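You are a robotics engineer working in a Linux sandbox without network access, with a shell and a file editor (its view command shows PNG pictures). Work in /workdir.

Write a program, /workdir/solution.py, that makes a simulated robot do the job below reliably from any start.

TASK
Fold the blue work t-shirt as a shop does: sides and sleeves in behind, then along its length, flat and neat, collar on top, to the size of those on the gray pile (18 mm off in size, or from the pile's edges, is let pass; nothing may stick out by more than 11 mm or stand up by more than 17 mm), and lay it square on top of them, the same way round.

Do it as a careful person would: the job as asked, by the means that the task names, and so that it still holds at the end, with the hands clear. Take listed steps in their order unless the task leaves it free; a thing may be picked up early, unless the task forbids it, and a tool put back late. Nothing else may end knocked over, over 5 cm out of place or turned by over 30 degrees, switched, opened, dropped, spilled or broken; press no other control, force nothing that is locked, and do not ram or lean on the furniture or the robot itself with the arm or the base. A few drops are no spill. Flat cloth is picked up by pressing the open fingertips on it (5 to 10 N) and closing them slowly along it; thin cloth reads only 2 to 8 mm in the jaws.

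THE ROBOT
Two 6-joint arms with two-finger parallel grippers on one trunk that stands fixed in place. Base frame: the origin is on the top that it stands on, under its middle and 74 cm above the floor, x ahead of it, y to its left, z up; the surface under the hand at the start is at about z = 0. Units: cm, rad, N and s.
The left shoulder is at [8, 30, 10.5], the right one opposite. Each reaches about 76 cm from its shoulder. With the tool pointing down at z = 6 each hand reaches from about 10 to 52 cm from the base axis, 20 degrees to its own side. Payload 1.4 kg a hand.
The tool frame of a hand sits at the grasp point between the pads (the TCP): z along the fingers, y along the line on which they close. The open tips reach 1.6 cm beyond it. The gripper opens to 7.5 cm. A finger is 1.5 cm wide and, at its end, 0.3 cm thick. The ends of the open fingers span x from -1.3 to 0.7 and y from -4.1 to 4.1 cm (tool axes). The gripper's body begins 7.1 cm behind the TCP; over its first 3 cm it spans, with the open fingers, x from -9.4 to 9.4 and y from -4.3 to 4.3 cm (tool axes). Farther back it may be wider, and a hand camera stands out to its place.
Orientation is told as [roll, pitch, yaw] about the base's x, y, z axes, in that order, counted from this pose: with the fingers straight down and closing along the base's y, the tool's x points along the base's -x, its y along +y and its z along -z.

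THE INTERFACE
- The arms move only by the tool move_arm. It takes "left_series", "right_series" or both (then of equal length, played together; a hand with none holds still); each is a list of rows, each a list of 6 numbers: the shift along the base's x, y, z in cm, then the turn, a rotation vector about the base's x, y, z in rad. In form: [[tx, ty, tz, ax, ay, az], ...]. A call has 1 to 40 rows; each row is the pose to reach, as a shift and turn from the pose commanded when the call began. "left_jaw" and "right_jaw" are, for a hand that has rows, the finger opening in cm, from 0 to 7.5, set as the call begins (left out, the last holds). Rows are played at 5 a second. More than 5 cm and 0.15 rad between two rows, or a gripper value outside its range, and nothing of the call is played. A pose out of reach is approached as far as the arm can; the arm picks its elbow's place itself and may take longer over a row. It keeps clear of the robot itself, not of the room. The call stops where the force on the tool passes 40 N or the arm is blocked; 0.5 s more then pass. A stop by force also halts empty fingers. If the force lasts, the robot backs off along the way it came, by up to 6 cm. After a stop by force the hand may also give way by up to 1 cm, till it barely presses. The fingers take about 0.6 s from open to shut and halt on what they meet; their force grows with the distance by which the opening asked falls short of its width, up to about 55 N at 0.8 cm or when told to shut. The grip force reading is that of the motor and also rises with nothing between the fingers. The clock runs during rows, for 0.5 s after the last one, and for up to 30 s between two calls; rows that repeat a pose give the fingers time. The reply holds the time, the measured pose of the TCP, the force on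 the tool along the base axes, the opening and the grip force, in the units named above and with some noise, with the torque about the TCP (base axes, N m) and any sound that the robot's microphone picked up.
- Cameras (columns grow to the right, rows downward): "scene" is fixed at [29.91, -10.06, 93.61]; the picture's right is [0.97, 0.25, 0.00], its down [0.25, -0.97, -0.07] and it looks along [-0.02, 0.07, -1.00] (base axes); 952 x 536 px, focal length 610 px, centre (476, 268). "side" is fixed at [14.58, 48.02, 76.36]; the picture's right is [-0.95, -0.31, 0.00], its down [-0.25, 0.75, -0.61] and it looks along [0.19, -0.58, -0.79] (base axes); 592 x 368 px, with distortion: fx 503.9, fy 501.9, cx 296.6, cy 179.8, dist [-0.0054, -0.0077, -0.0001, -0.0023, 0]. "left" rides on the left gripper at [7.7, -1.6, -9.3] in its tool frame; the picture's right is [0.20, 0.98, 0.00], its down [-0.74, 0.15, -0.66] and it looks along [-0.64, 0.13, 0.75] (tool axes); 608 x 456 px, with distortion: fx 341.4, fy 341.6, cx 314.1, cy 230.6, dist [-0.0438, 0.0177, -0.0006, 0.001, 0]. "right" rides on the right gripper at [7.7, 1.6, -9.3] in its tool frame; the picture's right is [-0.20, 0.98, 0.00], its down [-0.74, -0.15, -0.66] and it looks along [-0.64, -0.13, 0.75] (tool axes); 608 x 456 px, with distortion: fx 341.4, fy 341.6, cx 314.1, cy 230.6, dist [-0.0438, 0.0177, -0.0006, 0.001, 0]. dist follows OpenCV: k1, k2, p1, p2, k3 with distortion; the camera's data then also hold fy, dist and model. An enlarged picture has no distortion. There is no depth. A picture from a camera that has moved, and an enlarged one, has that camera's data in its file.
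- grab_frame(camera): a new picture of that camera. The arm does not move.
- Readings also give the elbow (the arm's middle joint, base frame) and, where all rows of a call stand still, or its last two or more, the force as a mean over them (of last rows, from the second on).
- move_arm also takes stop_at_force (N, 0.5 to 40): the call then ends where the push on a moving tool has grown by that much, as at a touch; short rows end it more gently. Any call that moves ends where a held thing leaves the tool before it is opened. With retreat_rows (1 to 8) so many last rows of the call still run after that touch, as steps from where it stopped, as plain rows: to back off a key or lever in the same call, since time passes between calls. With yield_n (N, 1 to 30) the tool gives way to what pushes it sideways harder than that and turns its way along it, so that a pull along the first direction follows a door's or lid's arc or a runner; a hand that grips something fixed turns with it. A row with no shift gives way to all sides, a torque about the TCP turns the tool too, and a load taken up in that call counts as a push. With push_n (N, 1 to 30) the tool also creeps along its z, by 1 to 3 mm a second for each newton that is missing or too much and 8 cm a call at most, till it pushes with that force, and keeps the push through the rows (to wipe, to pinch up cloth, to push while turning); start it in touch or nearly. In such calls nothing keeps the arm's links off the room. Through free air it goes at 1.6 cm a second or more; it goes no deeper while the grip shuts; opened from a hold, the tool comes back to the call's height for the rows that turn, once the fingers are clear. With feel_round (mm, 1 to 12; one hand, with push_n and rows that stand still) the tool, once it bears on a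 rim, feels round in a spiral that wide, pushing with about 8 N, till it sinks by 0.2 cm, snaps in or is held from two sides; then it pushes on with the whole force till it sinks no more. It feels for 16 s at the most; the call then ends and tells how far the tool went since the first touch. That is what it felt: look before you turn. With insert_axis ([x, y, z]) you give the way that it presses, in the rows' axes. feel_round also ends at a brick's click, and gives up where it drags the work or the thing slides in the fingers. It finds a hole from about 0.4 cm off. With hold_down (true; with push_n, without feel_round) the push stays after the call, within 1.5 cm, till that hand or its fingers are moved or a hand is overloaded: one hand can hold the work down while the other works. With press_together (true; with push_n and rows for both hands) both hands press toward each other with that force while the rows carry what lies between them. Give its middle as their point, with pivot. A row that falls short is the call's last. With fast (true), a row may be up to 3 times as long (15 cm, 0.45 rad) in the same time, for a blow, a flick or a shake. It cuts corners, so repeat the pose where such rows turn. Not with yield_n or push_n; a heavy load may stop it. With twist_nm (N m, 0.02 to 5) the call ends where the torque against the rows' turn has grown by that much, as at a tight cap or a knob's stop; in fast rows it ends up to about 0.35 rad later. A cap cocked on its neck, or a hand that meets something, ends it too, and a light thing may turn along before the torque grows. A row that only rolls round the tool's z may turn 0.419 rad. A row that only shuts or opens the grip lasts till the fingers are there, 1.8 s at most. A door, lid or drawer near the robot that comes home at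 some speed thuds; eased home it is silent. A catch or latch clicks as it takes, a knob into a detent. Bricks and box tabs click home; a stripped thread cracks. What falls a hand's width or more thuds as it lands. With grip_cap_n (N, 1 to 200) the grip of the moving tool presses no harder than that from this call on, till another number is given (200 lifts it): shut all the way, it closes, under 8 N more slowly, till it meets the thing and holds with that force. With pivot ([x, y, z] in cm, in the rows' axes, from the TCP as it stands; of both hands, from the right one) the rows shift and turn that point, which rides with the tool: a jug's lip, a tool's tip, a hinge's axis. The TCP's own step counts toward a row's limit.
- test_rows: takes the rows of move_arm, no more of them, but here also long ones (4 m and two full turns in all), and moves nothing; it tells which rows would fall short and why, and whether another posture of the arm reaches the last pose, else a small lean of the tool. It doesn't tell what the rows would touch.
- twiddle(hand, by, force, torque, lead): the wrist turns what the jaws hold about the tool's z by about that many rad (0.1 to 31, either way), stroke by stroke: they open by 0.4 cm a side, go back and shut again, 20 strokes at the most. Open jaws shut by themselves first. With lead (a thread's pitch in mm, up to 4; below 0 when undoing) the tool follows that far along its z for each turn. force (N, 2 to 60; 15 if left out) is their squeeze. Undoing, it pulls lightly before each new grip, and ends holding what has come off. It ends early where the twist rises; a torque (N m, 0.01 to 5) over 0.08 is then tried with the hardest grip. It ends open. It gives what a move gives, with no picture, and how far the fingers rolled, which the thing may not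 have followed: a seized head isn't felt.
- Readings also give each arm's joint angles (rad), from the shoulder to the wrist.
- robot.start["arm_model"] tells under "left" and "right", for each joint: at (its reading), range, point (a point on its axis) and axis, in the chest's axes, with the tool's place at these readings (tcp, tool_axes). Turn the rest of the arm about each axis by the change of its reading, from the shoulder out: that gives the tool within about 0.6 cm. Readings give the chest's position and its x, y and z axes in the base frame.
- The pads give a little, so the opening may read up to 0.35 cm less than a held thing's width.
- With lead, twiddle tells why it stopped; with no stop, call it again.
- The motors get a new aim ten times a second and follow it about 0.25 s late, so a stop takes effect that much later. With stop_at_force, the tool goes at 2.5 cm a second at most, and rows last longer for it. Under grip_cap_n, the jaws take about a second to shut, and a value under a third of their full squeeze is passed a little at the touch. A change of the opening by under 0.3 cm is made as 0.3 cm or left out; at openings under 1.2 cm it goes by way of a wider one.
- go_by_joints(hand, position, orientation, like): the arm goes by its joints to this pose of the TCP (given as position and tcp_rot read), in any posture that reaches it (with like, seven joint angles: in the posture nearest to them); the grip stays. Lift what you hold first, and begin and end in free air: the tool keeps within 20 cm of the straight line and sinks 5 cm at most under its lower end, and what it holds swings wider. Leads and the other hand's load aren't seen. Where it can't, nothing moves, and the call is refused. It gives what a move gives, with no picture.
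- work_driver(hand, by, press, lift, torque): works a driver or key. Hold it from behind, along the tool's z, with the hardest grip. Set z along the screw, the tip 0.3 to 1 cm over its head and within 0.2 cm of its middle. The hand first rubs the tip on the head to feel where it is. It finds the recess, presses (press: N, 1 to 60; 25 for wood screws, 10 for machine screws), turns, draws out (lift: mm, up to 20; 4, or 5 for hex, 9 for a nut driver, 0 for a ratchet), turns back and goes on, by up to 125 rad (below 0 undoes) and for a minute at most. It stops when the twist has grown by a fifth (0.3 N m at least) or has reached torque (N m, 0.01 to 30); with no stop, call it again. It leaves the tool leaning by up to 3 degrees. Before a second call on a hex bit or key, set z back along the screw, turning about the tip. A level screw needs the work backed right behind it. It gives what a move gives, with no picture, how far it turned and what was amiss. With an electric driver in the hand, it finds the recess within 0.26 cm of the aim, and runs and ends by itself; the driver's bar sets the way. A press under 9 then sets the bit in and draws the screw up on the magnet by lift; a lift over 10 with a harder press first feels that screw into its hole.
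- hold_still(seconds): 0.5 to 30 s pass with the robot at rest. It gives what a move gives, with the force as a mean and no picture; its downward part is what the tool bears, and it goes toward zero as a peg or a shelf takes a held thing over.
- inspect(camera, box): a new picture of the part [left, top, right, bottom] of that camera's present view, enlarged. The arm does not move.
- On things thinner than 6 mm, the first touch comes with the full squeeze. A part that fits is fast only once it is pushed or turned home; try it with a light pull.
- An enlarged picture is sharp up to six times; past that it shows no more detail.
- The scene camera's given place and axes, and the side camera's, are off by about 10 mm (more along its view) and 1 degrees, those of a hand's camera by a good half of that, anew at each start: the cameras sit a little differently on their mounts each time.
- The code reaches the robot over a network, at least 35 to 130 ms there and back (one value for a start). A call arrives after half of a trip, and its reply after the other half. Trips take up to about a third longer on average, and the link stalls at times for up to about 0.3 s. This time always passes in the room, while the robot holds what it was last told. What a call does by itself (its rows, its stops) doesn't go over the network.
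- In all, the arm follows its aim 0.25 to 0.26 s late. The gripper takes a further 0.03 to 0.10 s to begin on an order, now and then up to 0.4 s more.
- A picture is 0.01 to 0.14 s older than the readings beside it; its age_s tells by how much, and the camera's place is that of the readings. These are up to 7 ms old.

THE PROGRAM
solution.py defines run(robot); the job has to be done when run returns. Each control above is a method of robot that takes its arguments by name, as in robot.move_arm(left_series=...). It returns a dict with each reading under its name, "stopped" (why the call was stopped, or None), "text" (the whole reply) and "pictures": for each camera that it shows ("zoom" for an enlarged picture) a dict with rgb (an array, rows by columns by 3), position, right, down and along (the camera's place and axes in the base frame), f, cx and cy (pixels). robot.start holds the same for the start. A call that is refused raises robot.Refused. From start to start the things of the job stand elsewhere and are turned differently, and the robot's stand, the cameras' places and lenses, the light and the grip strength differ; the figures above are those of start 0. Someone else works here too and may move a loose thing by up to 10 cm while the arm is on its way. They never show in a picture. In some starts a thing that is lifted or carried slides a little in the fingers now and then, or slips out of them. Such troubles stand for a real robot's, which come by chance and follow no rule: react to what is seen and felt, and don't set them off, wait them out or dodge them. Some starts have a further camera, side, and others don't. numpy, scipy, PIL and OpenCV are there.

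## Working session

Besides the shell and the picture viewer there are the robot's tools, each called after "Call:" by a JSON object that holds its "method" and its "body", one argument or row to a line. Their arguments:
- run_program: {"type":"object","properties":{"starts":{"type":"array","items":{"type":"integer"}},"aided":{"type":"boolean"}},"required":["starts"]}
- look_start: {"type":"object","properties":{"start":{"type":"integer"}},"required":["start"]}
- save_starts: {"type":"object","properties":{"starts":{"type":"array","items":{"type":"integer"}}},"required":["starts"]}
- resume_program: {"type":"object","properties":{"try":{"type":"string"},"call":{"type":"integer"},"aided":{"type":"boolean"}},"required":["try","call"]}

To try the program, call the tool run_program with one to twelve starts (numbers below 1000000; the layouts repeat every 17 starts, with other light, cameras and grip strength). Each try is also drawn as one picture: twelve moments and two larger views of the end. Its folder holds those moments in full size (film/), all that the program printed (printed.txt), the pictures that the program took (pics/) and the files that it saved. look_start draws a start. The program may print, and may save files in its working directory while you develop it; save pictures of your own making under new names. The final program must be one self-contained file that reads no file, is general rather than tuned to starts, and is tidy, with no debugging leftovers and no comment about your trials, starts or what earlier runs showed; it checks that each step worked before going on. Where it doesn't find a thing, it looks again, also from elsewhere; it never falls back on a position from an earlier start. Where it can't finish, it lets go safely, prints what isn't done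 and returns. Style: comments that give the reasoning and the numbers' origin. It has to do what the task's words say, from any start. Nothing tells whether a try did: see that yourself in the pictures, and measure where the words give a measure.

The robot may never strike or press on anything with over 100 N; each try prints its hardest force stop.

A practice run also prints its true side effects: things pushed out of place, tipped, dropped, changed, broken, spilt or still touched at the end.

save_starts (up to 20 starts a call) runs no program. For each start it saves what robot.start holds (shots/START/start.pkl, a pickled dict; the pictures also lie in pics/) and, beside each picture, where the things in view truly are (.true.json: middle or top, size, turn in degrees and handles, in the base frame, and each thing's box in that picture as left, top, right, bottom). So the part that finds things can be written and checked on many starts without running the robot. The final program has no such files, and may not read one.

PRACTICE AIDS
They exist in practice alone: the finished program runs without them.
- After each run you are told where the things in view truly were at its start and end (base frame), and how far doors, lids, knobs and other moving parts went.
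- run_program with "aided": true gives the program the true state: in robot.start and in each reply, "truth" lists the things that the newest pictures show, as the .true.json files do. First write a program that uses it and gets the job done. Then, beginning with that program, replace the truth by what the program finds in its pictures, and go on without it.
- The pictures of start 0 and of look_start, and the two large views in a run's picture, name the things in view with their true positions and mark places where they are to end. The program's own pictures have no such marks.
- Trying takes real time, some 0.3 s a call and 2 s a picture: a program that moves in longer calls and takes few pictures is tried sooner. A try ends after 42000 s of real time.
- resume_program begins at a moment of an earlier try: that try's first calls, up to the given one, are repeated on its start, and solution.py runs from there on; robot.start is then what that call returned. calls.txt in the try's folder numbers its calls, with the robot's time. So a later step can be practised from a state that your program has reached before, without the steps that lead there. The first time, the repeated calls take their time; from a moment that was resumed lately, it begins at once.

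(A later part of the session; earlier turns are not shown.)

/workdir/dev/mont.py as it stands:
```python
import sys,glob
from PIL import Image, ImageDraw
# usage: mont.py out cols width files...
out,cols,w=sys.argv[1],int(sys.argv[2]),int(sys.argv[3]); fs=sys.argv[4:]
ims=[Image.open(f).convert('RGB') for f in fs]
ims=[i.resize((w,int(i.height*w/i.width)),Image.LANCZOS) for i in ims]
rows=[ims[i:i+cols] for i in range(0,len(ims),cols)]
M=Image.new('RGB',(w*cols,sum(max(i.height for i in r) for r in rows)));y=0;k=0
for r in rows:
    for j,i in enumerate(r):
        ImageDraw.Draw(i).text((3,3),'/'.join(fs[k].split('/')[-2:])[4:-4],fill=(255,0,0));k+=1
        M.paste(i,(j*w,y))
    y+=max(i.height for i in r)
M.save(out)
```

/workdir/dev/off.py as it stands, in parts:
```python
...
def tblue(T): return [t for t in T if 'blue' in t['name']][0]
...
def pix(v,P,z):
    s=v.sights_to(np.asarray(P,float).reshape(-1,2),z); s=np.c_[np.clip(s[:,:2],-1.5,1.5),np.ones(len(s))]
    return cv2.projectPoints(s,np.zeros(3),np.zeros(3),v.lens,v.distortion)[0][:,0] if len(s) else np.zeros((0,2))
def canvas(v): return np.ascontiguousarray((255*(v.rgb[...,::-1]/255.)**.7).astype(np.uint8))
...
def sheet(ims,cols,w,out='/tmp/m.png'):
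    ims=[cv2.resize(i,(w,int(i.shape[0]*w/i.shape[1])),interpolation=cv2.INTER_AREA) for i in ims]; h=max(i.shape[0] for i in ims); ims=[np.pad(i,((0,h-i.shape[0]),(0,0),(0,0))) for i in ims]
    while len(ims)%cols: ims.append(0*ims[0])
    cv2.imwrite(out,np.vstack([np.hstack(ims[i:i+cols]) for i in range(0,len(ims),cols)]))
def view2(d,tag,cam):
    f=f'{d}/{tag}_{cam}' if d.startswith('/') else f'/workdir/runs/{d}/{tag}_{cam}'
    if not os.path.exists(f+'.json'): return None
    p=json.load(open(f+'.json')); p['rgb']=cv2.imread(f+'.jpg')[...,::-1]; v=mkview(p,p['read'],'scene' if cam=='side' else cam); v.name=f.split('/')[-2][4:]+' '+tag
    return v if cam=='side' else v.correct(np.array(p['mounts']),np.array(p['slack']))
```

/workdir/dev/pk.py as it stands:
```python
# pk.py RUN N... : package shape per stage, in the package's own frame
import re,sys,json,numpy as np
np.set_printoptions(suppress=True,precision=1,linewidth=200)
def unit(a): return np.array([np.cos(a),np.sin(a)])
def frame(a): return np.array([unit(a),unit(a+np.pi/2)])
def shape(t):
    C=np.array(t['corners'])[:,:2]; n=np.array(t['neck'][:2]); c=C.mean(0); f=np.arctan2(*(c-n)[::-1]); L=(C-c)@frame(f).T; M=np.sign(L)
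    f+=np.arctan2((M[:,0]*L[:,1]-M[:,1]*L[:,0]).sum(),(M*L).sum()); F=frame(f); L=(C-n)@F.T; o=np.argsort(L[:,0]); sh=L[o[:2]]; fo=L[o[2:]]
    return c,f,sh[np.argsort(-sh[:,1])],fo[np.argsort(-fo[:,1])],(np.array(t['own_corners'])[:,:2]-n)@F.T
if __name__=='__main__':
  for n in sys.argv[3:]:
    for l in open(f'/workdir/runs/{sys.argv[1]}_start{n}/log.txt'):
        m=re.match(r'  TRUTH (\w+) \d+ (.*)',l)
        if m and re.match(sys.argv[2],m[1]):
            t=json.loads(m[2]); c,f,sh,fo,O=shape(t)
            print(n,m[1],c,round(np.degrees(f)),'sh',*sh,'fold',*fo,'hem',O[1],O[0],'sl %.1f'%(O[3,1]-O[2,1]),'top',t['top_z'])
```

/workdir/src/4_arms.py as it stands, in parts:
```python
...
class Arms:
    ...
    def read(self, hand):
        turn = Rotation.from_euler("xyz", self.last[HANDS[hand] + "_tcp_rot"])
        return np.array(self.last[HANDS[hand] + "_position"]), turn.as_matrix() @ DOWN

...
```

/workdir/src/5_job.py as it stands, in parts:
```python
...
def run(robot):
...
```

Call:
{"method": "run_program", "body": {
  "starts": [0,1,2,3,4,5,7,8,9,10,12,14],
  "aided": true
}}

```text
start 0: the program ran to its end; ended at 220 s after 145 calls; force stops 0; side effects: none; picture: runs/012_start0/film.png
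truly, at the start (base frame, cm): blue work t-shirt middle [35.4, -9.2, 0.2], its own corners (two of the hem, then the upper outer ends) [[45.9, 20.8, 0.2], [10.8, 10.8, 0.3], [12.5, -28.9, 0.3], [65.3, -13.8, 0.3]], the middle of its top edge [41.6, -30.7, 0.2], 100% lying open; folded gray t-shirt middle [43.9, 37.5, 3.1], turned 80.0 degrees; folded gray t-shirt middle [43.0, 37.9, 1.0], turned 78.0 degrees; white wash tub middle [7.0, -56.0, 3.5], turned 90.0 degrees
truly, at the end (base frame, cm): blue work t-shirt middle [44.0, 34.5, 4.9], its own corners (two of the hem, then the upper outer ends) [[29.5, 26.1, 2.0], [29.3, 35.4, 2.5], [47.6, 38.5, 5.9], [48.7, 24.8, 2.3]], the middle of its top edge [34.3, 36.9, 5.2], 31% lying open; white wash tub middle [7.0, -56.0, 3.5], turned 90.0 degrees; folded gray t-shirt middle [43.9, 37.5, 3.1], turned 80.0 degrees; folded gray t-shirt middle [43.0, 37.9, 1.0], turned 78.0 degrees
Not done: laying it square on the pile (the shirt is on the pile, but measures 27.2 by 28.0 cm).

start 1: the program ran to its end; ended at 191 s after 117 calls; force stops 0; side effects: none; picture: runs/012_start1/film.png
truly, at the start (base frame, cm): blue work t-shirt middle [33.9, -8.8, 0.2], its own corners (two of the hem, then the upper outer ends) [[42.9, 21.7, 0.2], [8.3, 10.0, 0.3], [11.9, -29.5, 0.3], [63.9, -12.0, 0.3]], the middle of its top edge [41.0, -30.0, 0.2], 100% lying open; folded gray t-shirt middle [43.7, 41.5, 3.1], turned 109.0 degrees; folded gray t-shirt middle [42.8, 40.2, 1.0], turned 106.0 degrees; white wash tub middle [7.0, -56.0, 3.5], turned 90.0 degrees
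truly, at the end (base frame, cm): blue work t-shirt middle [42.1, 0.0, 1.4], its own corners (two of the hem, then the upper outer ends) [[32.4, -9.6, 0.5], [27.9, 0.7, 0.7], [40.7, 12.6, 0.1], [47.8, -4.2, 0.9]], the middle of its top edge [31.8, -3.0, 0.8], 32% lying open; white wash tub middle [7.0, -56.0, 3.5], turned 90.0 degrees; folded gray t-shirt middle [43.7, 41.5, 3.1], turned 109.0 degrees; folded gray t-shirt middle [42.8, 40.2, 1.0], turned 106.0 degrees
Not done: laying it square on the pile (the fingers get no hold of the cloth).

start 2: the program ran to its end; ended at 211 s after 139 calls; force stops 0; side effects: none; picture: runs/012_start2/film.png
truly, at the start (base frame, cm): blue work t-shirt middle [38.2, -10.4, 0.2], its own corners (two of the hem, then the upper outer ends) [[52.4, 18.0, 0.2], [16.4, 12.6, 0.3], [13.0, -27.0, 0.3], [67.2, -18.9, 0.3]], the middle of its top edge [41.5, -32.5, 0.2], 100% lying open; folded gray t-shirt middle [48.3, 37.5, 3.1], turned 97.0 degrees; folded gray t-shirt middle [47.1, 36.5, 1.0], turned 94.0 degrees; white wash tub middle [7.0, -56.0, 3.5], turned 90.0 degrees
truly, at the end (base frame, cm): blue work t-shirt middle [51.7, 36.6, 5.6], its own corners (two of the hem, then the upper outer ends) [[39.5, 28.7, 4.7], [39.4, 39.1, 5.1], [56.4, 45.5, 6.0], [58.8, 30.9, 5.6]], the middle of its top edge [40.5, 33.9, 4.9], 27% lying open; white wash tub middle [7.0, -56.0, 3.5], turned 90.0 degrees; folded gray t-shirt middle [48.3, 37.5, 3.1], turned 97.0 degrees; folded gray t-shirt middle [47.1, 36.5, 1.0], turned 94.0 degrees
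Not done: laying it square on the pile (the shirt is on the pile, but measures 26.3 by 26.3 cm).

start 3: the program ran to its end; ended at 198 s after 111 calls; force stops 0; side effects: none; picture: runs/012_start3/film.png
truly, at the start (base frame, cm): blue work t-shirt middle [34.2, -31.6, 0.2], its own corners (two of the hem, then the upper outer ends) [[46.8, -2.5, 0.2], [11.1, -9.9, 0.3], [9.9, -49.6, 0.3], [63.6, -38.4, 0.3]], the middle of its top edge [38.7, -53.5, 0.2], 100% lying open; folded gray t-shirt middle [42.9, 24.5, 3.1], turned 76.0 degrees; folded gray t-shirt middle [42.0, 24.6, 1.0], turned 73.0 degrees
truly, at the end (base frame, cm): blue work t-shirt middle [28.4, -1.8, 1.8], its own corners (two of the hem, then the upper outer ends) [[26.5, -13.8, 0.9], [24.3, -5.4, 0.1], [26.6, -4.4, 1.3], [30.1, -0.1, 0.9]], the middle of its top edge [20.8, -4.6, 2.1], 24% lying open; white wash tub middle [7.0, -76.0, 3.5], turned 90.0 degrees; folded gray t-shirt middle [42.9, 24.5, 3.1], turned 76.0 degrees
Not done: laying it square on the pile (the fold along the length didn't hold).

start 4: the program ran to its end; ended at 199 s after 139 calls; force stops 0; side effects: none; picture: runs/012_start4/film.png
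truly, at the start (base frame, cm): blue work t-shirt middle [36.7, -12.1, 0.2], its own corners (two of the hem, then the upper outer ends) [[48.0, 17.6, 0.2], [12.6, 8.6, 0.3], [13.3, -31.1, 0.3], [66.4, -17.6, 0.3]], the middle of its top edge [42.3, -33.8, 0.2], 100% lying open; folded gray t-shirt middle [45.8, 37.7, 3.1], turned 83.0 degrees; folded gray t-shirt middle [44.9, 38.1, 1.0], turned 80.0 degrees; white wash tub middle [7.0, -56.0, 3.5], turned 90.0 degrees
truly, at the end (base frame, cm): blue work t-shirt middle [47.7, 36.4, 5.1], its own corners (two of the hem, then the upper outer ends) [[41.2, 28.6, 5.3], [41.4, 39.1, 5.2], [48.0, 41.9, 5.1], [42.3, 31.2, 4.7]], the middle of its top edge [33.3, 39.7, 3.7], 34% lying open; white wash tub middle [7.0, -56.0, 3.5], turned 90.0 degrees; folded gray t-shirt middle [45.8, 37.7, 3.1], turned 83.0 degrees; folded gray t-shirt middle [44.9, 38.1, 1.0], turned 80.0 degrees
Not done: laying it square on the pile (the shirt is on the pile, but measures 28.5 by 25.4 cm).

start 5: the program ran to its end; ended at 207 s after 142 calls; force stops 0; side effects: none; picture: runs/012_start5/film.png
truly, at the start (base frame, cm): blue work t-shirt middle [35.9, -9.4, 0.2], its own corners (two of the hem, then the upper outer ends) [[46.1, 20.7, 0.2], [11.1, 10.5, 0.3], [13.0, -29.2, 0.2], [65.7, -13.9, 0.3]], the middle of its top edge [42.1, -30.9, 0.2], 100% lying open; folded gray t-shirt middle [41.1, 38.7, 3.1], turned 102.0 degrees; folded gray t-shirt middle [40.0, 37.4, 1.0], turned 99.0 degrees; white wash tub middle [7.0, -56.0, 3.5], turned 90.0 degrees
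truly, at the end (base frame, cm): blue work t-shirt middle [43.9, 38.7, 4.9], its own corners (two of the hem, then the upper outer ends) [[36.6, 28.6, 4.8], [37.7, 43.0, 5.8], [40.9, 42.8, 5.1], [42.0, 32.9, 4.6]], the middle of its top edge [30.4, 42.6, 4.3], 34% lying open; white wash tub middle [7.0, -56.0, 3.5], turned 90.0 degrees; folded gray t-shirt middle [41.1, 38.7, 3.1], turned 102.0 degrees; folded gray t-shirt middle [40.0, 37.4, 1.0], turned 99.0 degrees
Not done: laying it square on the pile (the shirt is on the pile, but measures 29.0 by 25.5 cm).

start 7: the program ran to its end; ended at 205 s after 134 calls; force stops 0; side effects: none; picture: runs/012_start7/film.png
truly, at the start (base frame, cm): blue work t-shirt middle [38.9, -11.7, 0.2], its own corners (two of the hem, then the upper outer ends) [[53.2, 16.7, 0.2], [17.1, 11.3, 0.3], [13.6, -28.2, 0.3], [67.9, -20.2, 0.3]], the middle of its top edge [42.2, -33.9, 0.2], 100% lying open; folded gray t-shirt middle [44.1, 41.0, 3.1], turned 109.0 degrees; folded gray t-shirt middle [43.2, 39.7, 1.0], turned 106.0 degrees; white wash tub middle [7.0, -56.0, 3.5], turned 90.0 degrees
truly, at the end (base frame, cm): blue work t-shirt middle [45.5, 40.8, 5.4], its own corners (two of the hem, then the upper outer ends) [[38.1, 35.7, 4.5], [37.9, 43.9, 5.5], [40.7, 36.0, 5.5], [38.4, 41.3, 4.2]], the middle of its top edge [33.1, 37.7, 2.2], 28% lying open; white wash tub middle [7.0, -56.0, 3.5], turned 90.0 degrees; folded gray t-shirt middle [45.3, 42.9, 3.1], turned 105.0 degrees; folded gray t-shirt middle [43.8, 40.8, 1.0], turned 104.0 degrees
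Not done: laying it square on the pile (the shirt is on the pile, but measures 28.0 by 20.8 cm).

start 8: the program ran to its end; ended at 207 s after 134 calls; force stops 0; side effects: none; picture: runs/012_start8/film.png
truly, at the start (base frame, cm): blue work t-shirt middle [36.9, -7.3, 0.2], its own corners (two of the hem, then the upper outer ends) [[50.5, 21.4, 0.2], [14.5, 15.2, 0.3], [11.9, -24.4, 0.3], [66.0, -15.2, 0.3]], the middle of its top edge [40.6, -29.4, 0.2], 100% lying open; folded gray t-shirt middle [44.6, 41.4, 3.1], turned 118.0 degrees; folded gray t-shirt middle [44.0, 40.6, 1.0], turned 116.0 degrees; white wash tub middle [7.0, -56.0, 3.5], turned 90.0 degrees
truly, at the end (base frame, cm): blue work t-shirt middle [46.9, 41.6, 5.3], its own corners (two of the hem, then the upper outer ends) [[42.1, 30.4, 4.4], [42.0, 43.7, 5.1], [44.0, 34.6, 5.3], [39.0, 42.8, 5.5]], the middle of its top edge [34.1, 37.1, 4.3], 30% lying open; white wash tub middle [7.0, -56.0, 3.5], turned 90.0 degrees; folded gray t-shirt middle [45.0, 42.1, 3.1], turned 118.0 degrees; folded gray t-shirt middle [44.1, 40.8, 1.0], turned 116.0 degrees
Not done: laying it square on the pile (the shirt is on the pile, but measures 29.3 by 23.5 cm).

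start 9: the program ran to its end; ended at 197 s after 123 calls; force stops 0; side effects: none; picture: runs/012_start9/film.png
truly, at the start (base frame, cm): blue work t-shirt middle [34.9, -9.5, 0.2], its own corners (two of the hem, then the upper outer ends) [[44.6, 20.8, 0.2], [9.7, 9.9, 0.3], [12.4, -29.7, 0.3], [64.8, -13.4, 0.3]], the middle of its top edge [41.5, -30.9, 0.2], 100% lying open; folded gray t-shirt middle [39.1, 40.1, 3.1], turned 84.0 degrees; folded gray t-shirt middle [38.1, 40.4, 1.0], turned 81.0 degrees; white wash tub middle [7.0, -56.0, 3.5], turned 90.0 degrees
truly, at the end (base frame, cm): blue work t-shirt middle [28.8, 15.7, 1.6], its own corners (two of the hem, then the upper outer ends) [[27.2, 10.1, 0.2], [23.0, 17.1, 0.8], [28.8, 7.6, 0.9], [23.9, 14.0, 0.1]], the middle of its top edge [22.0, 3.9, 0.2], 27% lying open; white wash tub middle [7.0, -56.0, 3.5], turned 90.0 degrees; folded gray t-shirt middle [38.8, 39.2, 3.1], turned 79.0 degrees; folded gray t-shirt middle [37.5, 39.3, 1.0], turned 77.0 degrees
Not done: laying it square on the pile (the fingers get no hold of the cloth).

start 10: the program ran to its end; ended at 172 s after 111 calls; force stops 0; side effects: none; picture: runs/012_start10/film.png
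truly, at the start (base frame, cm): blue work t-shirt middle [37.6, -11.6, 0.2], its own corners (two of the hem, then the upper outer ends) [[50.2, 17.5, 0.2], [14.5, 10.2, 0.3], [13.3, -29.5, 0.3], [67.0, -18.5, 0.3]], the middle of its top edge [42.1, -33.5, 0.2], 100% lying open; folded gray t-shirt middle [36.2, 38.5, 3.1], turned 68.0 degrees; folded gray t-shirt middle [35.1, 38.1, 1.0], turned 65.0 degrees
truly, at the end (base frame, cm): blue work t-shirt middle [35.9, 39.4, 5.3], its own corners (two of the hem, then the upper outer ends) [[22.7, 38.3, 4.7], [28.6, 47.8, 6.1], [29.6, 40.9, 5.2], [32.6, 44.9, 5.9]], the middle of its top edge [26.0, 45.6, 5.6], 30% lying open; white wash tub middle [7.0, -61.0, 3.5], turned 90.0 degrees; folded gray t-shirt middle [35.8, 37.9, 1.0], turned 60.0 degrees; folded gray t-shirt middle [37.4, 37.7, 3.1], turned 56.0 degrees
Not done: laying it square on the pile (the shirt is on the pile, but measures 24.9 by 24.9 cm).

start 12: the program ran to its end; ended at 179 s after 120 calls; force stops 0; side effects: none; picture: runs/012_start12/film.png
truly, at the start (base frame, cm): blue work t-shirt middle [39.0, -6.6, 0.2], its own corners (two of the hem, then the upper outer ends) [[53.0, 21.9, 0.2], [17.0, 16.2, 0.3], [13.9, -23.4, 0.3], [68.1, -14.9, 0.3]], the middle of its top edge [42.5, -28.7, 0.2], 100% lying open; folded gray t-shirt middle [41.9, 39.7, 3.1], turned 105.0 degrees; folded gray t-shirt middle [40.8, 38.4, 1.0], turned 102.0 degrees; white wash tub middle [7.0, -56.0, 3.5], turned 90.0 degrees
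truly, at the end (base frame, cm): blue work t-shirt middle [44.1, 38.7, 5.1], its own corners (two of the hem, then the upper outer ends) [[33.2, 31.4, 4.8], [32.3, 39.8, 5.1], [39.8, 34.8, 5.2], [39.5, 42.9, 5.1]], the middle of its top edge [32.6, 36.3, 5.0], 28% lying open; white wash tub middle [7.0, -56.0, 3.5], turned 90.0 degrees; folded gray t-shirt middle [41.9, 39.7, 3.1], turned 105.0 degrees; folded gray t-shirt middle [40.8, 38.4, 1.0], turned 102.0 degrees
Not done: laying it square on the pile (the shirt is on the pile, but measures 26.4 by 23.0 cm).

start 14: the program ran to its end; ended at 22 s after 18 calls; force stops 0; side effects: none; picture: runs/012_start14/film.png
truly, at the start (base frame, cm): blue work t-shirt middle [34.1, -9.9, 0.2], its own corners (two of the hem, then the upper outer ends) [[43.1, 20.6, 0.2], [8.5, 8.9, 0.3], [12.1, -30.6, 0.3], [64.1, -13.1, 0.3]], the middle of its top edge [41.2, -31.1, 0.2], 100% lying open; folded gray t-shirt middle [46.9, 41.0, 3.1], turned 76.0 degrees; folded gray t-shirt middle [46.0, 41.2, 1.0], turned 74.0 degrees; white wash tub middle [7.0, -56.0, 3.5], turned 90.0 degrees
truly, at the end (base frame, cm): blue work t-shirt middle [34.1, -9.9, 0.2], its own corners (two of the hem, then the upper outer ends) [[43.1, 20.6, 0.2], [8.5, 8.9, 0.3], [12.1, -30.6, 0.3], [64.1, -13.1, 0.3]], the middle of its top edge [41.2, -31.1, 0.2], 100% lying open; white wash tub middle [7.0, -56.0, 3.5], turned 90.0 degrees; folded gray t-shirt middle [46.9, 41.0, 3.1], turned 76.0 degrees; folded gray t-shirt middle [46.0, 41.2, 1.0], turned 74.0 degrees
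Not done: folding the sides in, folding the shirt along its length, laying it square on the pile (the gray pile is not to be seen).
```

```bash
cd /workdir; ls runs/012_start0 | grep jpg | tr '\n' ' '; grep -h '!!' runs/012_start*/log.txt | cut -c1-200 | head -30; python3 dev/pk.py 012 '[cghpd]' 0 2 4 7 | cut -c1-170
```

```text
a01_scene.jpg a02_scene.jpg a03_scene.jpg b01_scene.jpg b02_scene.jpg b03_scene.jpg c01_scene.jpg c02_scene.jpg c03_scene.jpg d01_scene.jpg d02_scene.jpg d03_left.jpg d03_scene.jpg d03_side.jpg d04_left.jpg d04_scene.jpg d04_side.jpg d05_left.jpg d05_scene.jpg d05_side.jpg d06_left.jpg d06_scene.jpg d06_side.jpg e01_left.jpg e02_scene.jpg e02_side.jpg g01_scene.jpg g02_scene.jpg g03_left.jpg g03_right.jpg g03_scene.jpg g03_side.jpg g04_left.jpg g04_right.jpg g04_scene.jpg g04_side.jpg h01_scene.jpg h02_scene.jpg h03_left.jpg h03_right.jpg h03_scene.jpg h03_side.jpg h04_left.jpg h04_right.jpg h04_scene.jpg h04_side.jpg h05_left.jpg h05_right.jpg h05_scene.jpg h05_side.jpg p01_left.jpg p02_left.jpg p03_scene.jpg p04_scene.jpg p05_scene.jpg p06_scene.jpg s01_scene.jpg s02_left.jpg s02_right.jpg s02_scene.jpg s03_left.jpg s03_right.jpg s03_scene.jpg z01_scene.jpg z01_side.jpg [26] b travel<approach<fold_side n=21 t=48.6 real=485 !! margin -0.01 at 7:4
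[71] h go<set_jaws<pinch n=5 t=116.0 real=1832 !! margin -0.08 at 5:16
0 c01 [36.5 -5.9] 102 sh [ 1.2 11.2] [ 1.2 -9.8] fold [46.9 10.8] [47.4 -9.9] hem [46.9  3.7] [47.4 -3.4] sl 6.6 top 2.4
0 c02 [36.5 -5.9] 102 sh [ 1.2 11.2] [ 1.2 -9.8] fold [46.9 10.8] [47.4 -9.9] hem [46.9  3.7] [47.4 -3.4] sl 6.6 top 2.4
0 c03 [35.8 -1.9] 18 sh [ 1.6 11.3] [  1.4 -10.3] fold [45.4 10.4] [ 46.9 -10.7] hem [46.   3.8] [47.  -4.1] sl 6.6 top 2.3
0 g01 [35.7 -1.6] 17 sh [ 1.6 11.2] [ 0.9 -9.9] fold [45.3 10.7] [ 46.9 -10.3] hem [45.8  4. ] [47.  -3.8] sl 6.6 top 2.3
0 g02 [35.7 -1.6] 17 sh [ 1.6 11.2] [ 0.9 -9.9] fold [45.3 10.7] [ 46.9 -10.3] hem [45.8  4. ] [47.  -3.8] sl 6.6 top 2.3
0 g03 [24.  -7.1] 16 sh [ 0.7 11.3] [ 2.1 -9.9] fold [18.4 10.1] [17.4 -9. ] hem [13.7  6.2] [14.7 -4.3] sl 6.7 top 18.8
0 g04 [31.9 -3.8] 18 sh [ 1.3 11.2] [  1.6 -10.2] fold [27.4 10.1] [27.5 -9.3] hem [12.6  5.5] [12.5 -5.2] sl 6.7 top 4.3
0 h01 [32.3 -3.5] 19 sh [ 1.5 11.2] [  1.3 -10.2] fold [28.1  9.8] [28.8 -9.3] hem [12.7  5.3] [12.3 -5.4] sl 6.7 top 3.4
0 h02 [32.3 -3.5] 19 sh [ 1.5 11.2] [  1.3 -10.2] fold [28.1  9.8] [28.8 -9.3] hem [12.7  5.3] [12.3 -5.4] sl 6.7 top 3.4
0 h03 [42.  -0.8] -163 sh [-2.1 10.6] [ -2.9 -10.3] fold [20.7 11. ] [ 21.7 -10.9] hem [22.5 -5. ] [22.2  6. ] sl 15.7 top 18.5
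0 h04 [39.2 -2. ] 15 sh [-8.7 11.3] [ -7.  -10.6] fold [10.6 11.9] [  9.3 -11.6] hem [-9.3  5.3] [-8.7 -5.6] sl -14.7 top 13.5
0 h05 [38.1 -2.6] 15 sh [-1.8 11.4] [ -0.1 -10.1] fold [14.5 11.3] [ 14.5 -11.7] hem [-2.6  5.5] [-1.9 -5.5] sl -14.5 top 6.4
0 p03 [38.  -2.4] 16 sh [-1.5 11.4] [ -0.3 -10.1] fold [14.3 11.6] [ 14.7 -12. ] hem [-2.5  5.6] [-1.9 -5.5] sl -14.5 top 6.2
0 p04 [38.  -2.4] 16 sh [-1.5 11.4] [ -0.3 -10.1] fold [14.3 11.6] [ 14.7 -12. ] hem [-2.5  5.6] [-1.9 -5.5] sl -14.5 top 6.2
0 p05 [38.  -2.4] 16 sh [-1.5 11.4] [ -0.3 -10.1] fold [14.3 11.6] [ 14.7 -12. ] hem [-2.5  5.6] [-1.9 -5.5] sl -14.5 top 6.2
0 p06 [28.1  9.3] 35 sh [-0.7 11.1] [  0.9 -10.2] fold [15.7 10.9] [ 15.9 -11.8] hem [-1.5  5.3] [-0.7 -5.5] sl -14.4 top 6.5
0 d01 [27.4  9.9] 37 sh [-0.4 11.2] [  0.9 -10.2] fold [15.5 11.3] [ 15.9 -12. ] hem [-1.3  5.4] [-0.7 -5.5] sl -14.4 top 6.2
0 d02 [27.4  9.9] 37 sh [-0.5 11.2] [  0.9 -10.2] fold [15.7 11.5] [ 15.9 -11.9] hem [-1.3  5.4] [-0.7 -5.5] sl -14.4 top 5.5
0 d03 [30.4 17.7] 33 sh [-4.1  6.6] [ -1.3 -14.8] fold [16.3  6.8] [ 13.9 -15.5] hem [-4.6  0.7] [ -3.3 -10.1] sl -13.9 top 11.7
0 d04 [34.7 25.6] 4 sh [-6.8  3.2] [  3.  -16.6] fold [14.6 11.4] [ 17.6 -10.8] hem [-5.6 -2.6] [ -0.8 -12.8] sl -12.2 top 11.7
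0 d05 [37.8 30.4] 9 sh [-4.5  5.1] [ -3.3 -15.6] fold [18.8  7.2] [ 14.8 -14.9] hem [-4.8 -1.1] [ -5.3 -11.1] sl -13.0 top 10.6
0 d06 [40.8 33.1] 7 sh [-4.9  4.6] [ -4. -15.] fold [18.7  7.7] [ 14.9 -15.2] hem [-5.  -0.9] [ -6.  -10.1] sl -13.7 top 9.7
2 c01 [37.5 -8.5] 97 sh [ 1.2 10.8] [ 0.9 -9.9] fold [46.5 10.6] [ 47.1 -10. ] hem [46.7  3.3] [47.3 -3.7] sl 4.1 top 2.6
2 c02 [37.5 -8.5] 97 sh [ 1.2 10.8] [ 0.9 -9.9] fold [46.5 10.6] [ 47.1 -10. ] hem [46.7  3.3] [47.3 -3.7] sl 4.1 top 2.6
2 c03 [35.5 -1.8] 16 sh [ 1.1 10.9] [ 1.  -9.8] fold [45.9 10. ] [47.  -9.9] hem [46.   3.1] [47.1 -3.8] sl 4.0 top 2.0
2 g01 [35.5 -1.6] 15 sh [ 1.3 11. ] [ 0.9 -9.9] fold [45.8 10.3] [ 46.9 -10. ] hem [45.9  3.2] [47.  -3.7] sl 3.9 top 2.1
2 g02 [35.5 -1.6] 15 sh [ 1.3 11. ] [ 0.9 -9.9] fold [45.8 10.3] [ 46.9 -10. ] hem [45.9  3.2] [47.  -3.7] sl 3.9 top 2.1
2 g03 [24.3 -4.9] 13 sh [ 1.1 12. ] [ 1.6 -9.9] fold [18.9 10.5] [18.9 -8.9] hem [16.1  6.1] [16.8 -3.7] sl 4.1 top 17.8
2 g04 [31.6 -2.3] 15 sh [ 1.5 12. ] [ 1.1 -9.9] fold [27.9 10. ] [29.2 -8.6] hem [16.   6.8] [15.5 -4.3] sl 4.0 top 4.7
2 h01 [32.2 -2.4] 14 sh [ 1.2 12.1] [ 1.3 -9.9] fold [29.5  9.8] [29.8 -8. ] hem [15.8  7.1] [15.6 -3.9] sl 4.1 top 3.7
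2 h02 [32.2 -2.4] 14 sh [ 1.2 12.1] [ 1.3 -9.9] fold [29.5  9.8] [29.8 -8. ] hem [15.8  7.1] [15.6 -3.9] sl 4.1 top 3.7
2 h03 [46.5  1. ] -168 sh [-3.5  8.3] [ -4.4 -11.2] fold [23.7  9.2] [ 24.6 -12.1] hem [25.1 -6.5] [24.7  3.8] sl 13.3 top 16.5
2 h04 [42.8  0.2] 12 sh [-7.8 12.6] [-6.8 -8.7] fold [13.7 12.6] [12.6 -8.7] hem [-8.3  7. ] [-7.8 -3.3] sl -14.4 top 14.5
2 h05 [41.9 -0. ] 14 sh [-0.4 12.8] [ 0.7 -9.9] fold [18.5 12.4] [16.9 -8.9] hem [-1.   7.3] [-1.1 -3.1] sl -15.1 top 5.5
2 p03 [42. -0.] 14 sh [-0.4 12.2] [  0.6 -10.1] fold [19. 12.] [17.5 -9.3] hem [-1.   6.7] [-1.  -3.5] sl -14.9 top 5.3
2 p04 [42. -0.] 14 sh [-0.4 12.2] [  0.6 -10.1] fold [19. 12.] [17.5 -9.3] hem [-1.   6.7] [-1.  -3.5] sl -14.9 top 5.3
2 p05 [42. -0.] 14 sh [-0.4 12.2] [  0.6 -10.1] fold [19. 12.] [17.5 -9.3] hem [-1.   6.7] [-1.  -3.5] sl -14.9 top 5.3
2 p06 [29.6 11.6] 8 sh [ 0.5 12.1] [ 1.5 -9.8] fold [19.8 11.7] [18.4 -9. ] hem [-0.4  6.5] [-0.1 -3.6] sl -14.3 top 5.8
2 d01 [28.8 12.4] 8 sh [ 0.6 12. ] [ 1.6 -9.9] fold [20.  11.8] [18.5 -9.1] hem [-0.3  6.6] [-0.  -3.7] sl -14.5 top 5.6
2 d02 [28.8 12.4] 8 sh [ 0.6 12. ] [ 1.6 -9.9] fold [20.  11.8] [18.5 -9.1] hem [-0.3  6.6] [-0.  -3.7] sl -14.5 top 5.6
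2 d03 [36.5 21.6] 12 sh [ 1.2 11.9] [ 0.3 -9.4] fold [16.8 10.6] [18.4 -8.8] hem [-0.1  6.7] [-0.4 -3.8] sl -12.5 top 12.0
2 d04 [42.6 27.4] 15 sh [ 1.3 10.4] [ 0.  -9.6] fold [17.9 10.3] [18.6 -9. ] hem [0.6 5.1] [-0.9 -4. ] sl -12.8 top 12.0
2 d05 [45.8 32.4] 12 sh [ 0.1 10.5] [-0.5 -8.8] fold [18.6 11.7] [18.6 -9.4] hem [0.2 5.4] [-1.5 -3.8] sl -14.0 top 11.0
2 d06 [49.2 36.6] 13 sh [-0.  10.8] [-1.4 -9.5] fold [18.8 11.6] [19.5 -9.6] hem [0.1 5.3] [-2.  -4.8] sl -14.7 top 9.7
4 c01 [36.7 -9.4] 101 sh [ 1.2 10.9] [  1.3 -11. ] fold [46.7 10.1] [ 47.1 -10.7] hem [46.9  2.6] [47.1 -4.7] sl 8.8 top 2.3
4 c02 [36.7 -9.4] 101 sh [ 1.2 10.9] [  1.3 -11. ] fold [46.7 10.1] [ 47.1 -10.7] hem [46.9  2.6] [47.1 -4.7] sl 8.8 top 2.3
4 c03 [35.  -1.5] 12 sh [ 1.4 11. ] [  1.2 -10.9] fold [46.3 10. ] [ 47.2 -10.5] hem [46.9  2.9] [47.3 -4.1] sl 8.7 top 2.1
4 g01 [35.  -1.3] 12 sh [ 1.4 10.9] [  1.1 -10.9] fold [46.1  9.9] [ 47.1 -10.6] hem [46.7  2.8] [47.1 -4.2] sl 8.8 top 2.1
4 g02 [35.  -1.3] 12 sh [ 1.4 10.9] [  1.1 -10.9] fold [46.1  9.9] [ 47.1 -10.6] hem [46.7  2.8] [47.1 -4.2] sl 8.8 top 2.1
4 g03 [22.6 -5. ] 5 sh [ 0.4 11.2] [  2.2 -10.8] fold [17.4  9.3] [16.5 -9.8] hem [14.8  5.2] [13.2 -4.9] sl 9.0 top 19.0
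4 g04 [30.9 -2.6] 11 sh [ 1.2 11.2] [  1.6 -10.9] fold [26.5  9.5] [ 26.9 -10. ] hem [15.4  4.7] [11.9 -5.6] sl 8.9 top 4.3
4 h01 [31.7 -2.3] 11 sh [ 1.2 11.2] [  1.7 -10.9] fold [28.4  8.9] [28.4 -9.1] hem [15.4  4.8] [12.  -5.6] sl 8.9 top 3.5
4 h02 [31.7 -2.3] 11 sh [ 1.2 11.2] [  1.7 -10.9] fold [28.4  8.9] [28.4 -9.1] hem [15.4  4.8] [12.  -5.6] sl 8.9 top 3.5
4 h03 [49. -1.] -168 sh [-2.7  9.7] [-4.9 -9.2] fold [18.6 12.6] [17.2 -8.5] hem [18.2 -3.7] [18.9  6.8] sl 7.7 top 22.9
4 h04 [46.3 -2.5] 10 sh [-0.9  8.2] [  1.1 -13.5] fold [19.2  7.6] [ 17.5 -13.2] hem [0.8 2.9] [ 0.6 -7.8] sl -10.3 top 15.9
4 h05 [41.5 -1.1] 3 sh [-0.5  8.3] [-1.  -5.3] fold [24.6 11.2] [26.5 -9.5] hem [7.6 3.5] [ 9.3 -6.6] sl -11.2 top 5.3
4 p03 [41.4 -0.7] 1 sh [-0.4 10.6] [-0.9 -5.7] fold [24.9 11.9] [27.2 -8.8] hem [7.9 3.7] [ 9.9 -6.3] sl -11.2 top 5.1
4 p04 [41.4 -0.7] 1 sh [-0.4 10.6] [-0.9 -5.7] fold [24.9 11.9] [27.2 -8.8] hem [7.9 3.7] [ 9.9 -6.3] sl -11.2 top 5.1
4 p05 [41.4 -0.7] 1 sh [-0.4 10.6] [-0.9 -5.7] fold [24.9 11.9] [27.2 -8.8] hem [7.9 3.7] [ 9.9 -6.3] sl -11.2 top 5.1
4 p06 [27.8 12.7] 13 sh [ 0.4 10.8] [-0.6 -6. ] fold [25.8 11.6] [28.1 -8.1] hem [8.7 3.7] [10.7 -6.4] sl -11.1 top 4.9
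4 d01 [27.6 12.6] 12 sh [ 0.2 10.8] [-0.7 -6. ] fold [25.7 12. ] [27.8 -8.4] hem [8.6 3.8] [10.8 -6.4] sl -11.3 top 4.8
4 d02 [27.6 12.6] 12 sh [ 0.2 10.8] [-0.7 -6. ] fold [25.7 12. ] [27.8 -8.4] hem [8.6 3.8] [10.8 -6.4] sl -11.3 top 4.8
4 d03 [33.4 24.1] 33 sh [ 2.6 10.8] [  2.  -10.7] fold [22.7  7.6] [ 26.8 -11. ] hem [8.8 1.6] [ 9.8 -9.2] sl -10.6 top 11.0
4 d04 [36.6 32.5] 12 sh [ 2.1 10.4] [  0.7 -10.7] fold [22.   8.5] [ 25.9 -11.2] hem [7.4 1. ] [ 8.8 -8.7] sl -10.3 top 10.9
4 d05 [43.2 35.5] -6 sh [ 0.2 10.4] [ -0.8 -11. ] fold [22.   8.9] [ 24.8 -11.2] hem [6.3 0.5] [  7.1 -10. ] sl -11.1 top 9.9
4 d06 [46.5 37.5] -6 sh [ 2.  10.5] [  0.6 -10.8] fold [23.9  9.4] [ 27.1 -11.5] hem [8.2 0.5] [  9.1 -10. ] sl -11.2 top 8.8
7 c01 [ 38.5 -10. ] 98 sh [0.4 8.9] [ 0.6 -9.6] fold [46.   9.7] [ 46.4 -10.9] hem [46.5  2.2] [47.1 -4.1] sl 5.2 top 2.9
7 c02 [ 38.5 -10. ] 98 sh [0.4 8.9] [ 0.6 -9.6] fold [46.   9.7] [ 46.4 -10.9] hem [46.5  2.2] [47.1 -4.1] sl 5.2 top 2.9
7 c03 [33.  -1.4] 15 sh [0.8 9. ] [-0.  -9.5] fold [44.6  9.4] [ 45.9 -10.3] hem [45.1  2.6] [46.1 -3.5] sl 4.9 top 2.8
7 g01 [33.  -1.2] 15 sh [0.9 9.1] [ 0.1 -9.6] fold [44.7  9.5] [ 46.  -10.5] hem [45.2  2.6] [46.3 -3.7] sl 5.0 top 2.7
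7 g02 [33.  -1.2] 15 sh [0.9 9.1] [ 0.1 -9.6] fold [44.7  9.5] [ 46.  -10.5] hem [45.2  2.6] [46.3 -3.7] sl 5.0 top 2.7
7 g03 [26.4 -3.8] 16 sh [0.5 9.2] [ 0.8 -9.5] fold [27.8  9.1] [27.3 -9.1] hem [25.4  4. ] [25.4 -3.3] sl 5.0 top 12.5
7 g04 [32.  -2.2] 16 sh [0.4 9.2] [ 0.9 -9.5] fold [35.3  9.3] [34.4 -9.2] hem [27.8  4.6] [26.4 -3. ] sl 5.1 top 4.6
7 h01 [32.4 -1.8] 17 sh [0.6 9.2] [ 0.7 -9.5] fold [36.1  9.2] [35.8 -9.2] hem [27.6  4. ] [26.1 -3.3] sl 5.0 top 3.3
7 h02 [32.4 -1.8] 17 sh [0.6 9.2] [ 0.7 -9.5] fold [36.1  9.2] [35.8 -9.2] hem [27.6  4. ] [26.1 -3.3] sl 5.0 top 3.3
7 h03 [40.5  0.5] 19 sh [1.2 9.5] [ 0.4 -9.4] fold [18.2  9.7] [18.4 -8.9] hem [9.8 4.4] [ 8.6 -3.1] sl 5.1 top 15.9
7 h04 [51.3  2.6] 18 sh [0.5 9.6] [  1.1 -10.1] fold [23.3  9.3] [22.  -8.9] hem [7.3 5.1] [ 6.2 -2. ] sl 5.3 top 4.9
7 p03 [51.4  2.9] 18 sh [0.6 9.6] [  0.9 -10. ] fold [24.3  9.1] [23.2 -8.7] hem [7.3 4.8] [ 6.1 -2. ] sl 5.2 top 4.5
7 p04 [51.4  2.9] 18 sh [0.6 9.6] [  0.9 -10. ] fold [24.3  9.1] [23.2 -8.7] hem [7.3 4.8] [ 6.1 -2. ] sl 5.2 top 4.5
7 p05 [51.4  2.9] 18 sh [0.6 9.6] [  0.9 -10. ] fold [24.3  9.1] [23.2 -8.7] hem [7.3 4.8] [ 6.1 -2. ] sl 5.2 top 4.5
7 p06 [30.7 11.2] 21 sh [0.8 9.7] [  1.3 -10. ] fold [24.7  8.8] [23.8 -8.6] hem [7.7 4.6] [ 6.5 -2.4] sl 5.0 top 4.6
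7 d01 [30.5 11.4] 20 sh [0.8 9.8] [  1.2 -10.1] fold [24.8  8.8] [23.9 -8.6] hem [7.6 4.7] [ 6.5 -2.4] sl 5.1 top 4.5
7 d02 [30.5 11.4] 20 sh [0.8 9.8] [  1.2 -10.1] fold [24.8  8.8] [23.9 -8.6] hem [7.6 4.7] [ 6.5 -2.4] sl 5.1 top 4.5
7 d03 [35.2 22.2] 39 sh [1.1 9.8] [  0.9 -10.2] fold [21.5  8. ] [22.7 -9.4] hem [7.8 4.5] [ 6.1 -2.8] sl 5.1 top 11.6
7 d04 [36.8 31.4] 33 sh [1.4 9.7] [  0.3 -10.1] fold [21.6  8.8] [22.5 -9. ] hem [7.3 4.8] [ 5.4 -3.2] sl 5.5 top 11.8
7 d05 [40.7 37.3] 15 sh [-0.8  9.4] [-2.2 -9.1] fold [19.6  9.6] [20.3 -8.5] hem [4.2 5. ] [ 2.4 -2.9] sl 5.9 top 10.8
7 d06 [43.8 40.6] 17 sh [0.1 9.6] [ -0.1 -10.2] fold [22.1  9.1] [22.2 -9.7] hem [6.4 4.5] [ 4.2 -3.4] sl 5.7 top 9.6
```

```bash
cd /workdir/runs; python3 ../dev/mont.py /tmp/m.png 4 480 012_start2/g03_side.jpg 012_start2/g04_side.jpg 012_start2/h03_side.jpg 012_start2/h04_side.jpg 012_start2/h03_right.jpg 012_start2/h04_right.jpg 012_start2/h05_right.jpg 012_start2/h05_left.jpg; python3 - <<'E'
import cv2,json,numpy as np,re
exec(open('/workdir/dev/off.py').read())
def crop(run,tag,h=20,z=1.5,s=9):
    v=view2(run,tag,'scene')
    if v is None: return np.zeros((2*h*s,2*h*s,3),np.uint8)
    t=tblue(v.truth); c=np.array(t['centre'][:2]); g=np.arange(-h,h,1/s); X,Y=np.meshgrid(-g,-g,indexing='ij'); P=np.stack([X+c[0],Y+c[1]],-1)
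    q=pix(v,P.reshape(-1,2),z).reshape(len(g),len(g),2).astype(np.float32); im=cv2.remap(canvas(v),q[...,0],q[...,1],cv2.INTER_CUBIC)
    cv2.putText(im,f'{run[4:]} {tag} {t["top_z"]}',(3,14),0,.5,(0,0,255),1); return im
ims=[crop(f'012_start{n}',t) for n,t in [(0,'h01'),(0,'p04'),(2,'h01'),(2,'p04'),(1,'p04'),(3,'p04'),(4,'p04'),(5,'p04'),(7,'p04'),(8,'p04'),(9,'p04'),(10,'p03'),(12,'p04'),(12,'h01'),(7,'h01')]]
sheet(ims,5,360,'/tmp/m2.png')
E
cd ..; python3 dev/pk.py 012 'h01|p03|d01|e02' 1 3 5 8 9 10 12 | cut -c1-170
```

```text
1 h01 [31.7 -2.6] 14 sh [ 1.1 11.2] [  1.4 -10.6] fold [28.4  9.1] [29.1 -9.6] hem [13.   4.3] [14.7 -6.5] sl 7.1 top 4.1
1 p03 [41.  -1.3] 23 sh [-0.9  8.2] [ -0.8 -12.8] fold [19.9 10.3] [ 18.4 -13.5] hem [-2.2  4.9] [-2.  -6.3] sl -18.2 top 4.3
1 d01 [41.  -1.3] 23 sh [-0.9  8.2] [ -0.8 -12.8] fold [19.9 10.3] [ 18.4 -13.5] hem [-2.2  4.9] [-2.  -6.3] sl -18.2 top 4.3
3 h01 [31.4 -7.3] 16 sh [ 1.8 11.1] [ 0.7 -9.8] fold [26.  9.] [ 31.  -11.5] hem [20.4 -3. ] [ 18.  -10.3] sl 4.6 top 3.6
3 p03 [41.9 -6.5] 22 sh [-0.2 10.6] [  1.9 -16.9] fold [16.2  8. ] [ 12.3 -12.6] hem [ 2.2 -2.6] [ -1.3 -10.5] sl 1.5 top 5.7
3 d01 [28.7 -2. ] 39 sh [-0.  10.3] [  1.7 -17.1] fold [16.6  7.5] [ 13.  -12.5] hem [ 2.2 -2.8] [ -1.4 -10.7] sl 1.1 top 6.1
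5 h01 [31.9 -2.4] 12 sh [ 1.1 11.1] [  1.3 -10. ] fold [27.5 10.2] [28.  -9.9] hem [12.3  3.3] [12.5 -5.7] sl 6.2 top 3.7
5 p03 [42.3 -1.1] 11 sh [0.3 9.6] [ 1.3 -9.8] fold [26.2 10.4] [ 25.3 -10.7] hem [7.4 4.5] [ 7.1 -5.8] sl -9.4 top 5.5
5 d01 [42.3 -1.1] 11 sh [0.3 9.6] [ 1.3 -9.8] fold [26.2 10.4] [ 25.3 -10.7] hem [7.4 4.5] [ 7.1 -5.8] sl -9.4 top 5.5
5 e02 [42.7 38.4] 4 sh [-0.6  5.1] [  0.7 -15.1] fold [24.6  5.5] [ 23.4 -15.5] hem [ 7.3 -0.1] [  5.3 -14.4] sl -9.9 top 7.5
8 h01 [33.5 -1.5] 14 sh [ 1.  10.2] [  1.2 -10.1] fold [36.6  9.5] [36.  -9.1] hem [28.7  3.7] [27.7 -5.5] sl 9.0 top 3.6
8 p03 [52.3  3.6] 14 sh [ 1.  10.4] [  1.  -10.3] fold [22.7  8.5] [24.1 -9.7] hem [11.3  4.7] [ 5.6 -6.4] sl 9.0 top 5.1
8 d01 [31.8 11.4] 20 sh [ 1.1 10.4] [  1.3 -10.3] fold [23.3  8.5] [24.3 -9.6] hem [11.4  4.8] [ 5.9 -6.3] sl 8.9 top 5.0
8 e02 [45.9 41.6] 25 sh [0.8 9.2] [  1.  -11.3] fold [24.5  8.2] [ 24.1 -10. ] hem [10.   2.6] [ 4.4 -9.5] sl 9.6 top 8.5
9 h01 [34.4 -2.5] 14 sh [ 0.7 11.1] [ 1.8 -9.4] fold [39.6  9.8] [37.7 -7.3] hem [34.2  6.5] [29.7 -1.4] sl 8.0 top 4.7
9 p03 [52.5  2.1] 13 sh [ 1.7 11.6] [ 1.1 -9.3] fold [22.5 10.4] [22.7 -7.6] hem [11.3  6.7] [ 8.2 -0.6] sl 7.7 top 4.9
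9 d01 [28.3 14.9] 54 sh [ 1.6 11.8] [ 1.7 -9.9] fold [23.1 10.1] [22.6 -7.9] hem [11.7  7. ] [ 8.  -0.6] sl 7.8 top 4.9
10 h01 [39.  -1.2] 18 sh [ 1.4 12.3] [ 0.3 -7.9] fold [44.8 10.8] [47.1 -7.6] hem [42.5  8.6] [46.8 -2.4] sl 6.4 top 2.2
10 p03 [47.4  2.8] 17 sh [ 1.1 12. ] [ 0.6 -9.9] fold [22.   9.9] [23.2 -8.5] hem [10.6  4.5] [ 8.5 -7.1] sl 5.5 top 3.8
10 d01 [47.4  2.8] 17 sh [ 1.1 12. ] [ 0.6 -9.9] fold [22.   9.9] [23.2 -8.5] hem [10.6  4.5] [ 8.5 -7.1] sl 5.5 top 3.8
10 e02 [36.3 39. ] -27 sh [ 2.1 10.8] [  1.9 -13.5] fold [22.4  8.3] [ 22.3 -10.6] hem [1.3 3.1] [ 0.3 -8. ] sl 4.9 top 7.5
12 h01 [38.8 -1.1] 13 sh [ 1.3 11. ] [  1.2 -10.2] fold [46.1  9.9] [ 47.4 -10.3] hem [46.5  3.4] [47.8 -3.6] sl 7.5 top 2.2
12 p03 [47.8  0.1] 19 sh [ 0.2 11.4] [  1.9 -10.2] fold [22.1 10.6] [20.4 -9.5] hem [7.9 3.7] [ 7.5 -2.6] sl 7.4 top 4.8
12 d01 [28.7 10.3] 30 sh [ 0.5 11.2] [  1.9 -10.2] fold [22.4 10.2] [21.1 -9.5] hem [8.2 3.4] [ 7.7 -2.9] sl 7.3 top 4.7
12 e02 [44.2 38.8] 10 sh [ 1.3 11.8] [  0.7 -11. ] fold [22.4 10. ] [22.9 -9.2] hem [0.3 3.5] [-0.3 -4.9] sl 8.0 top 7.3
```

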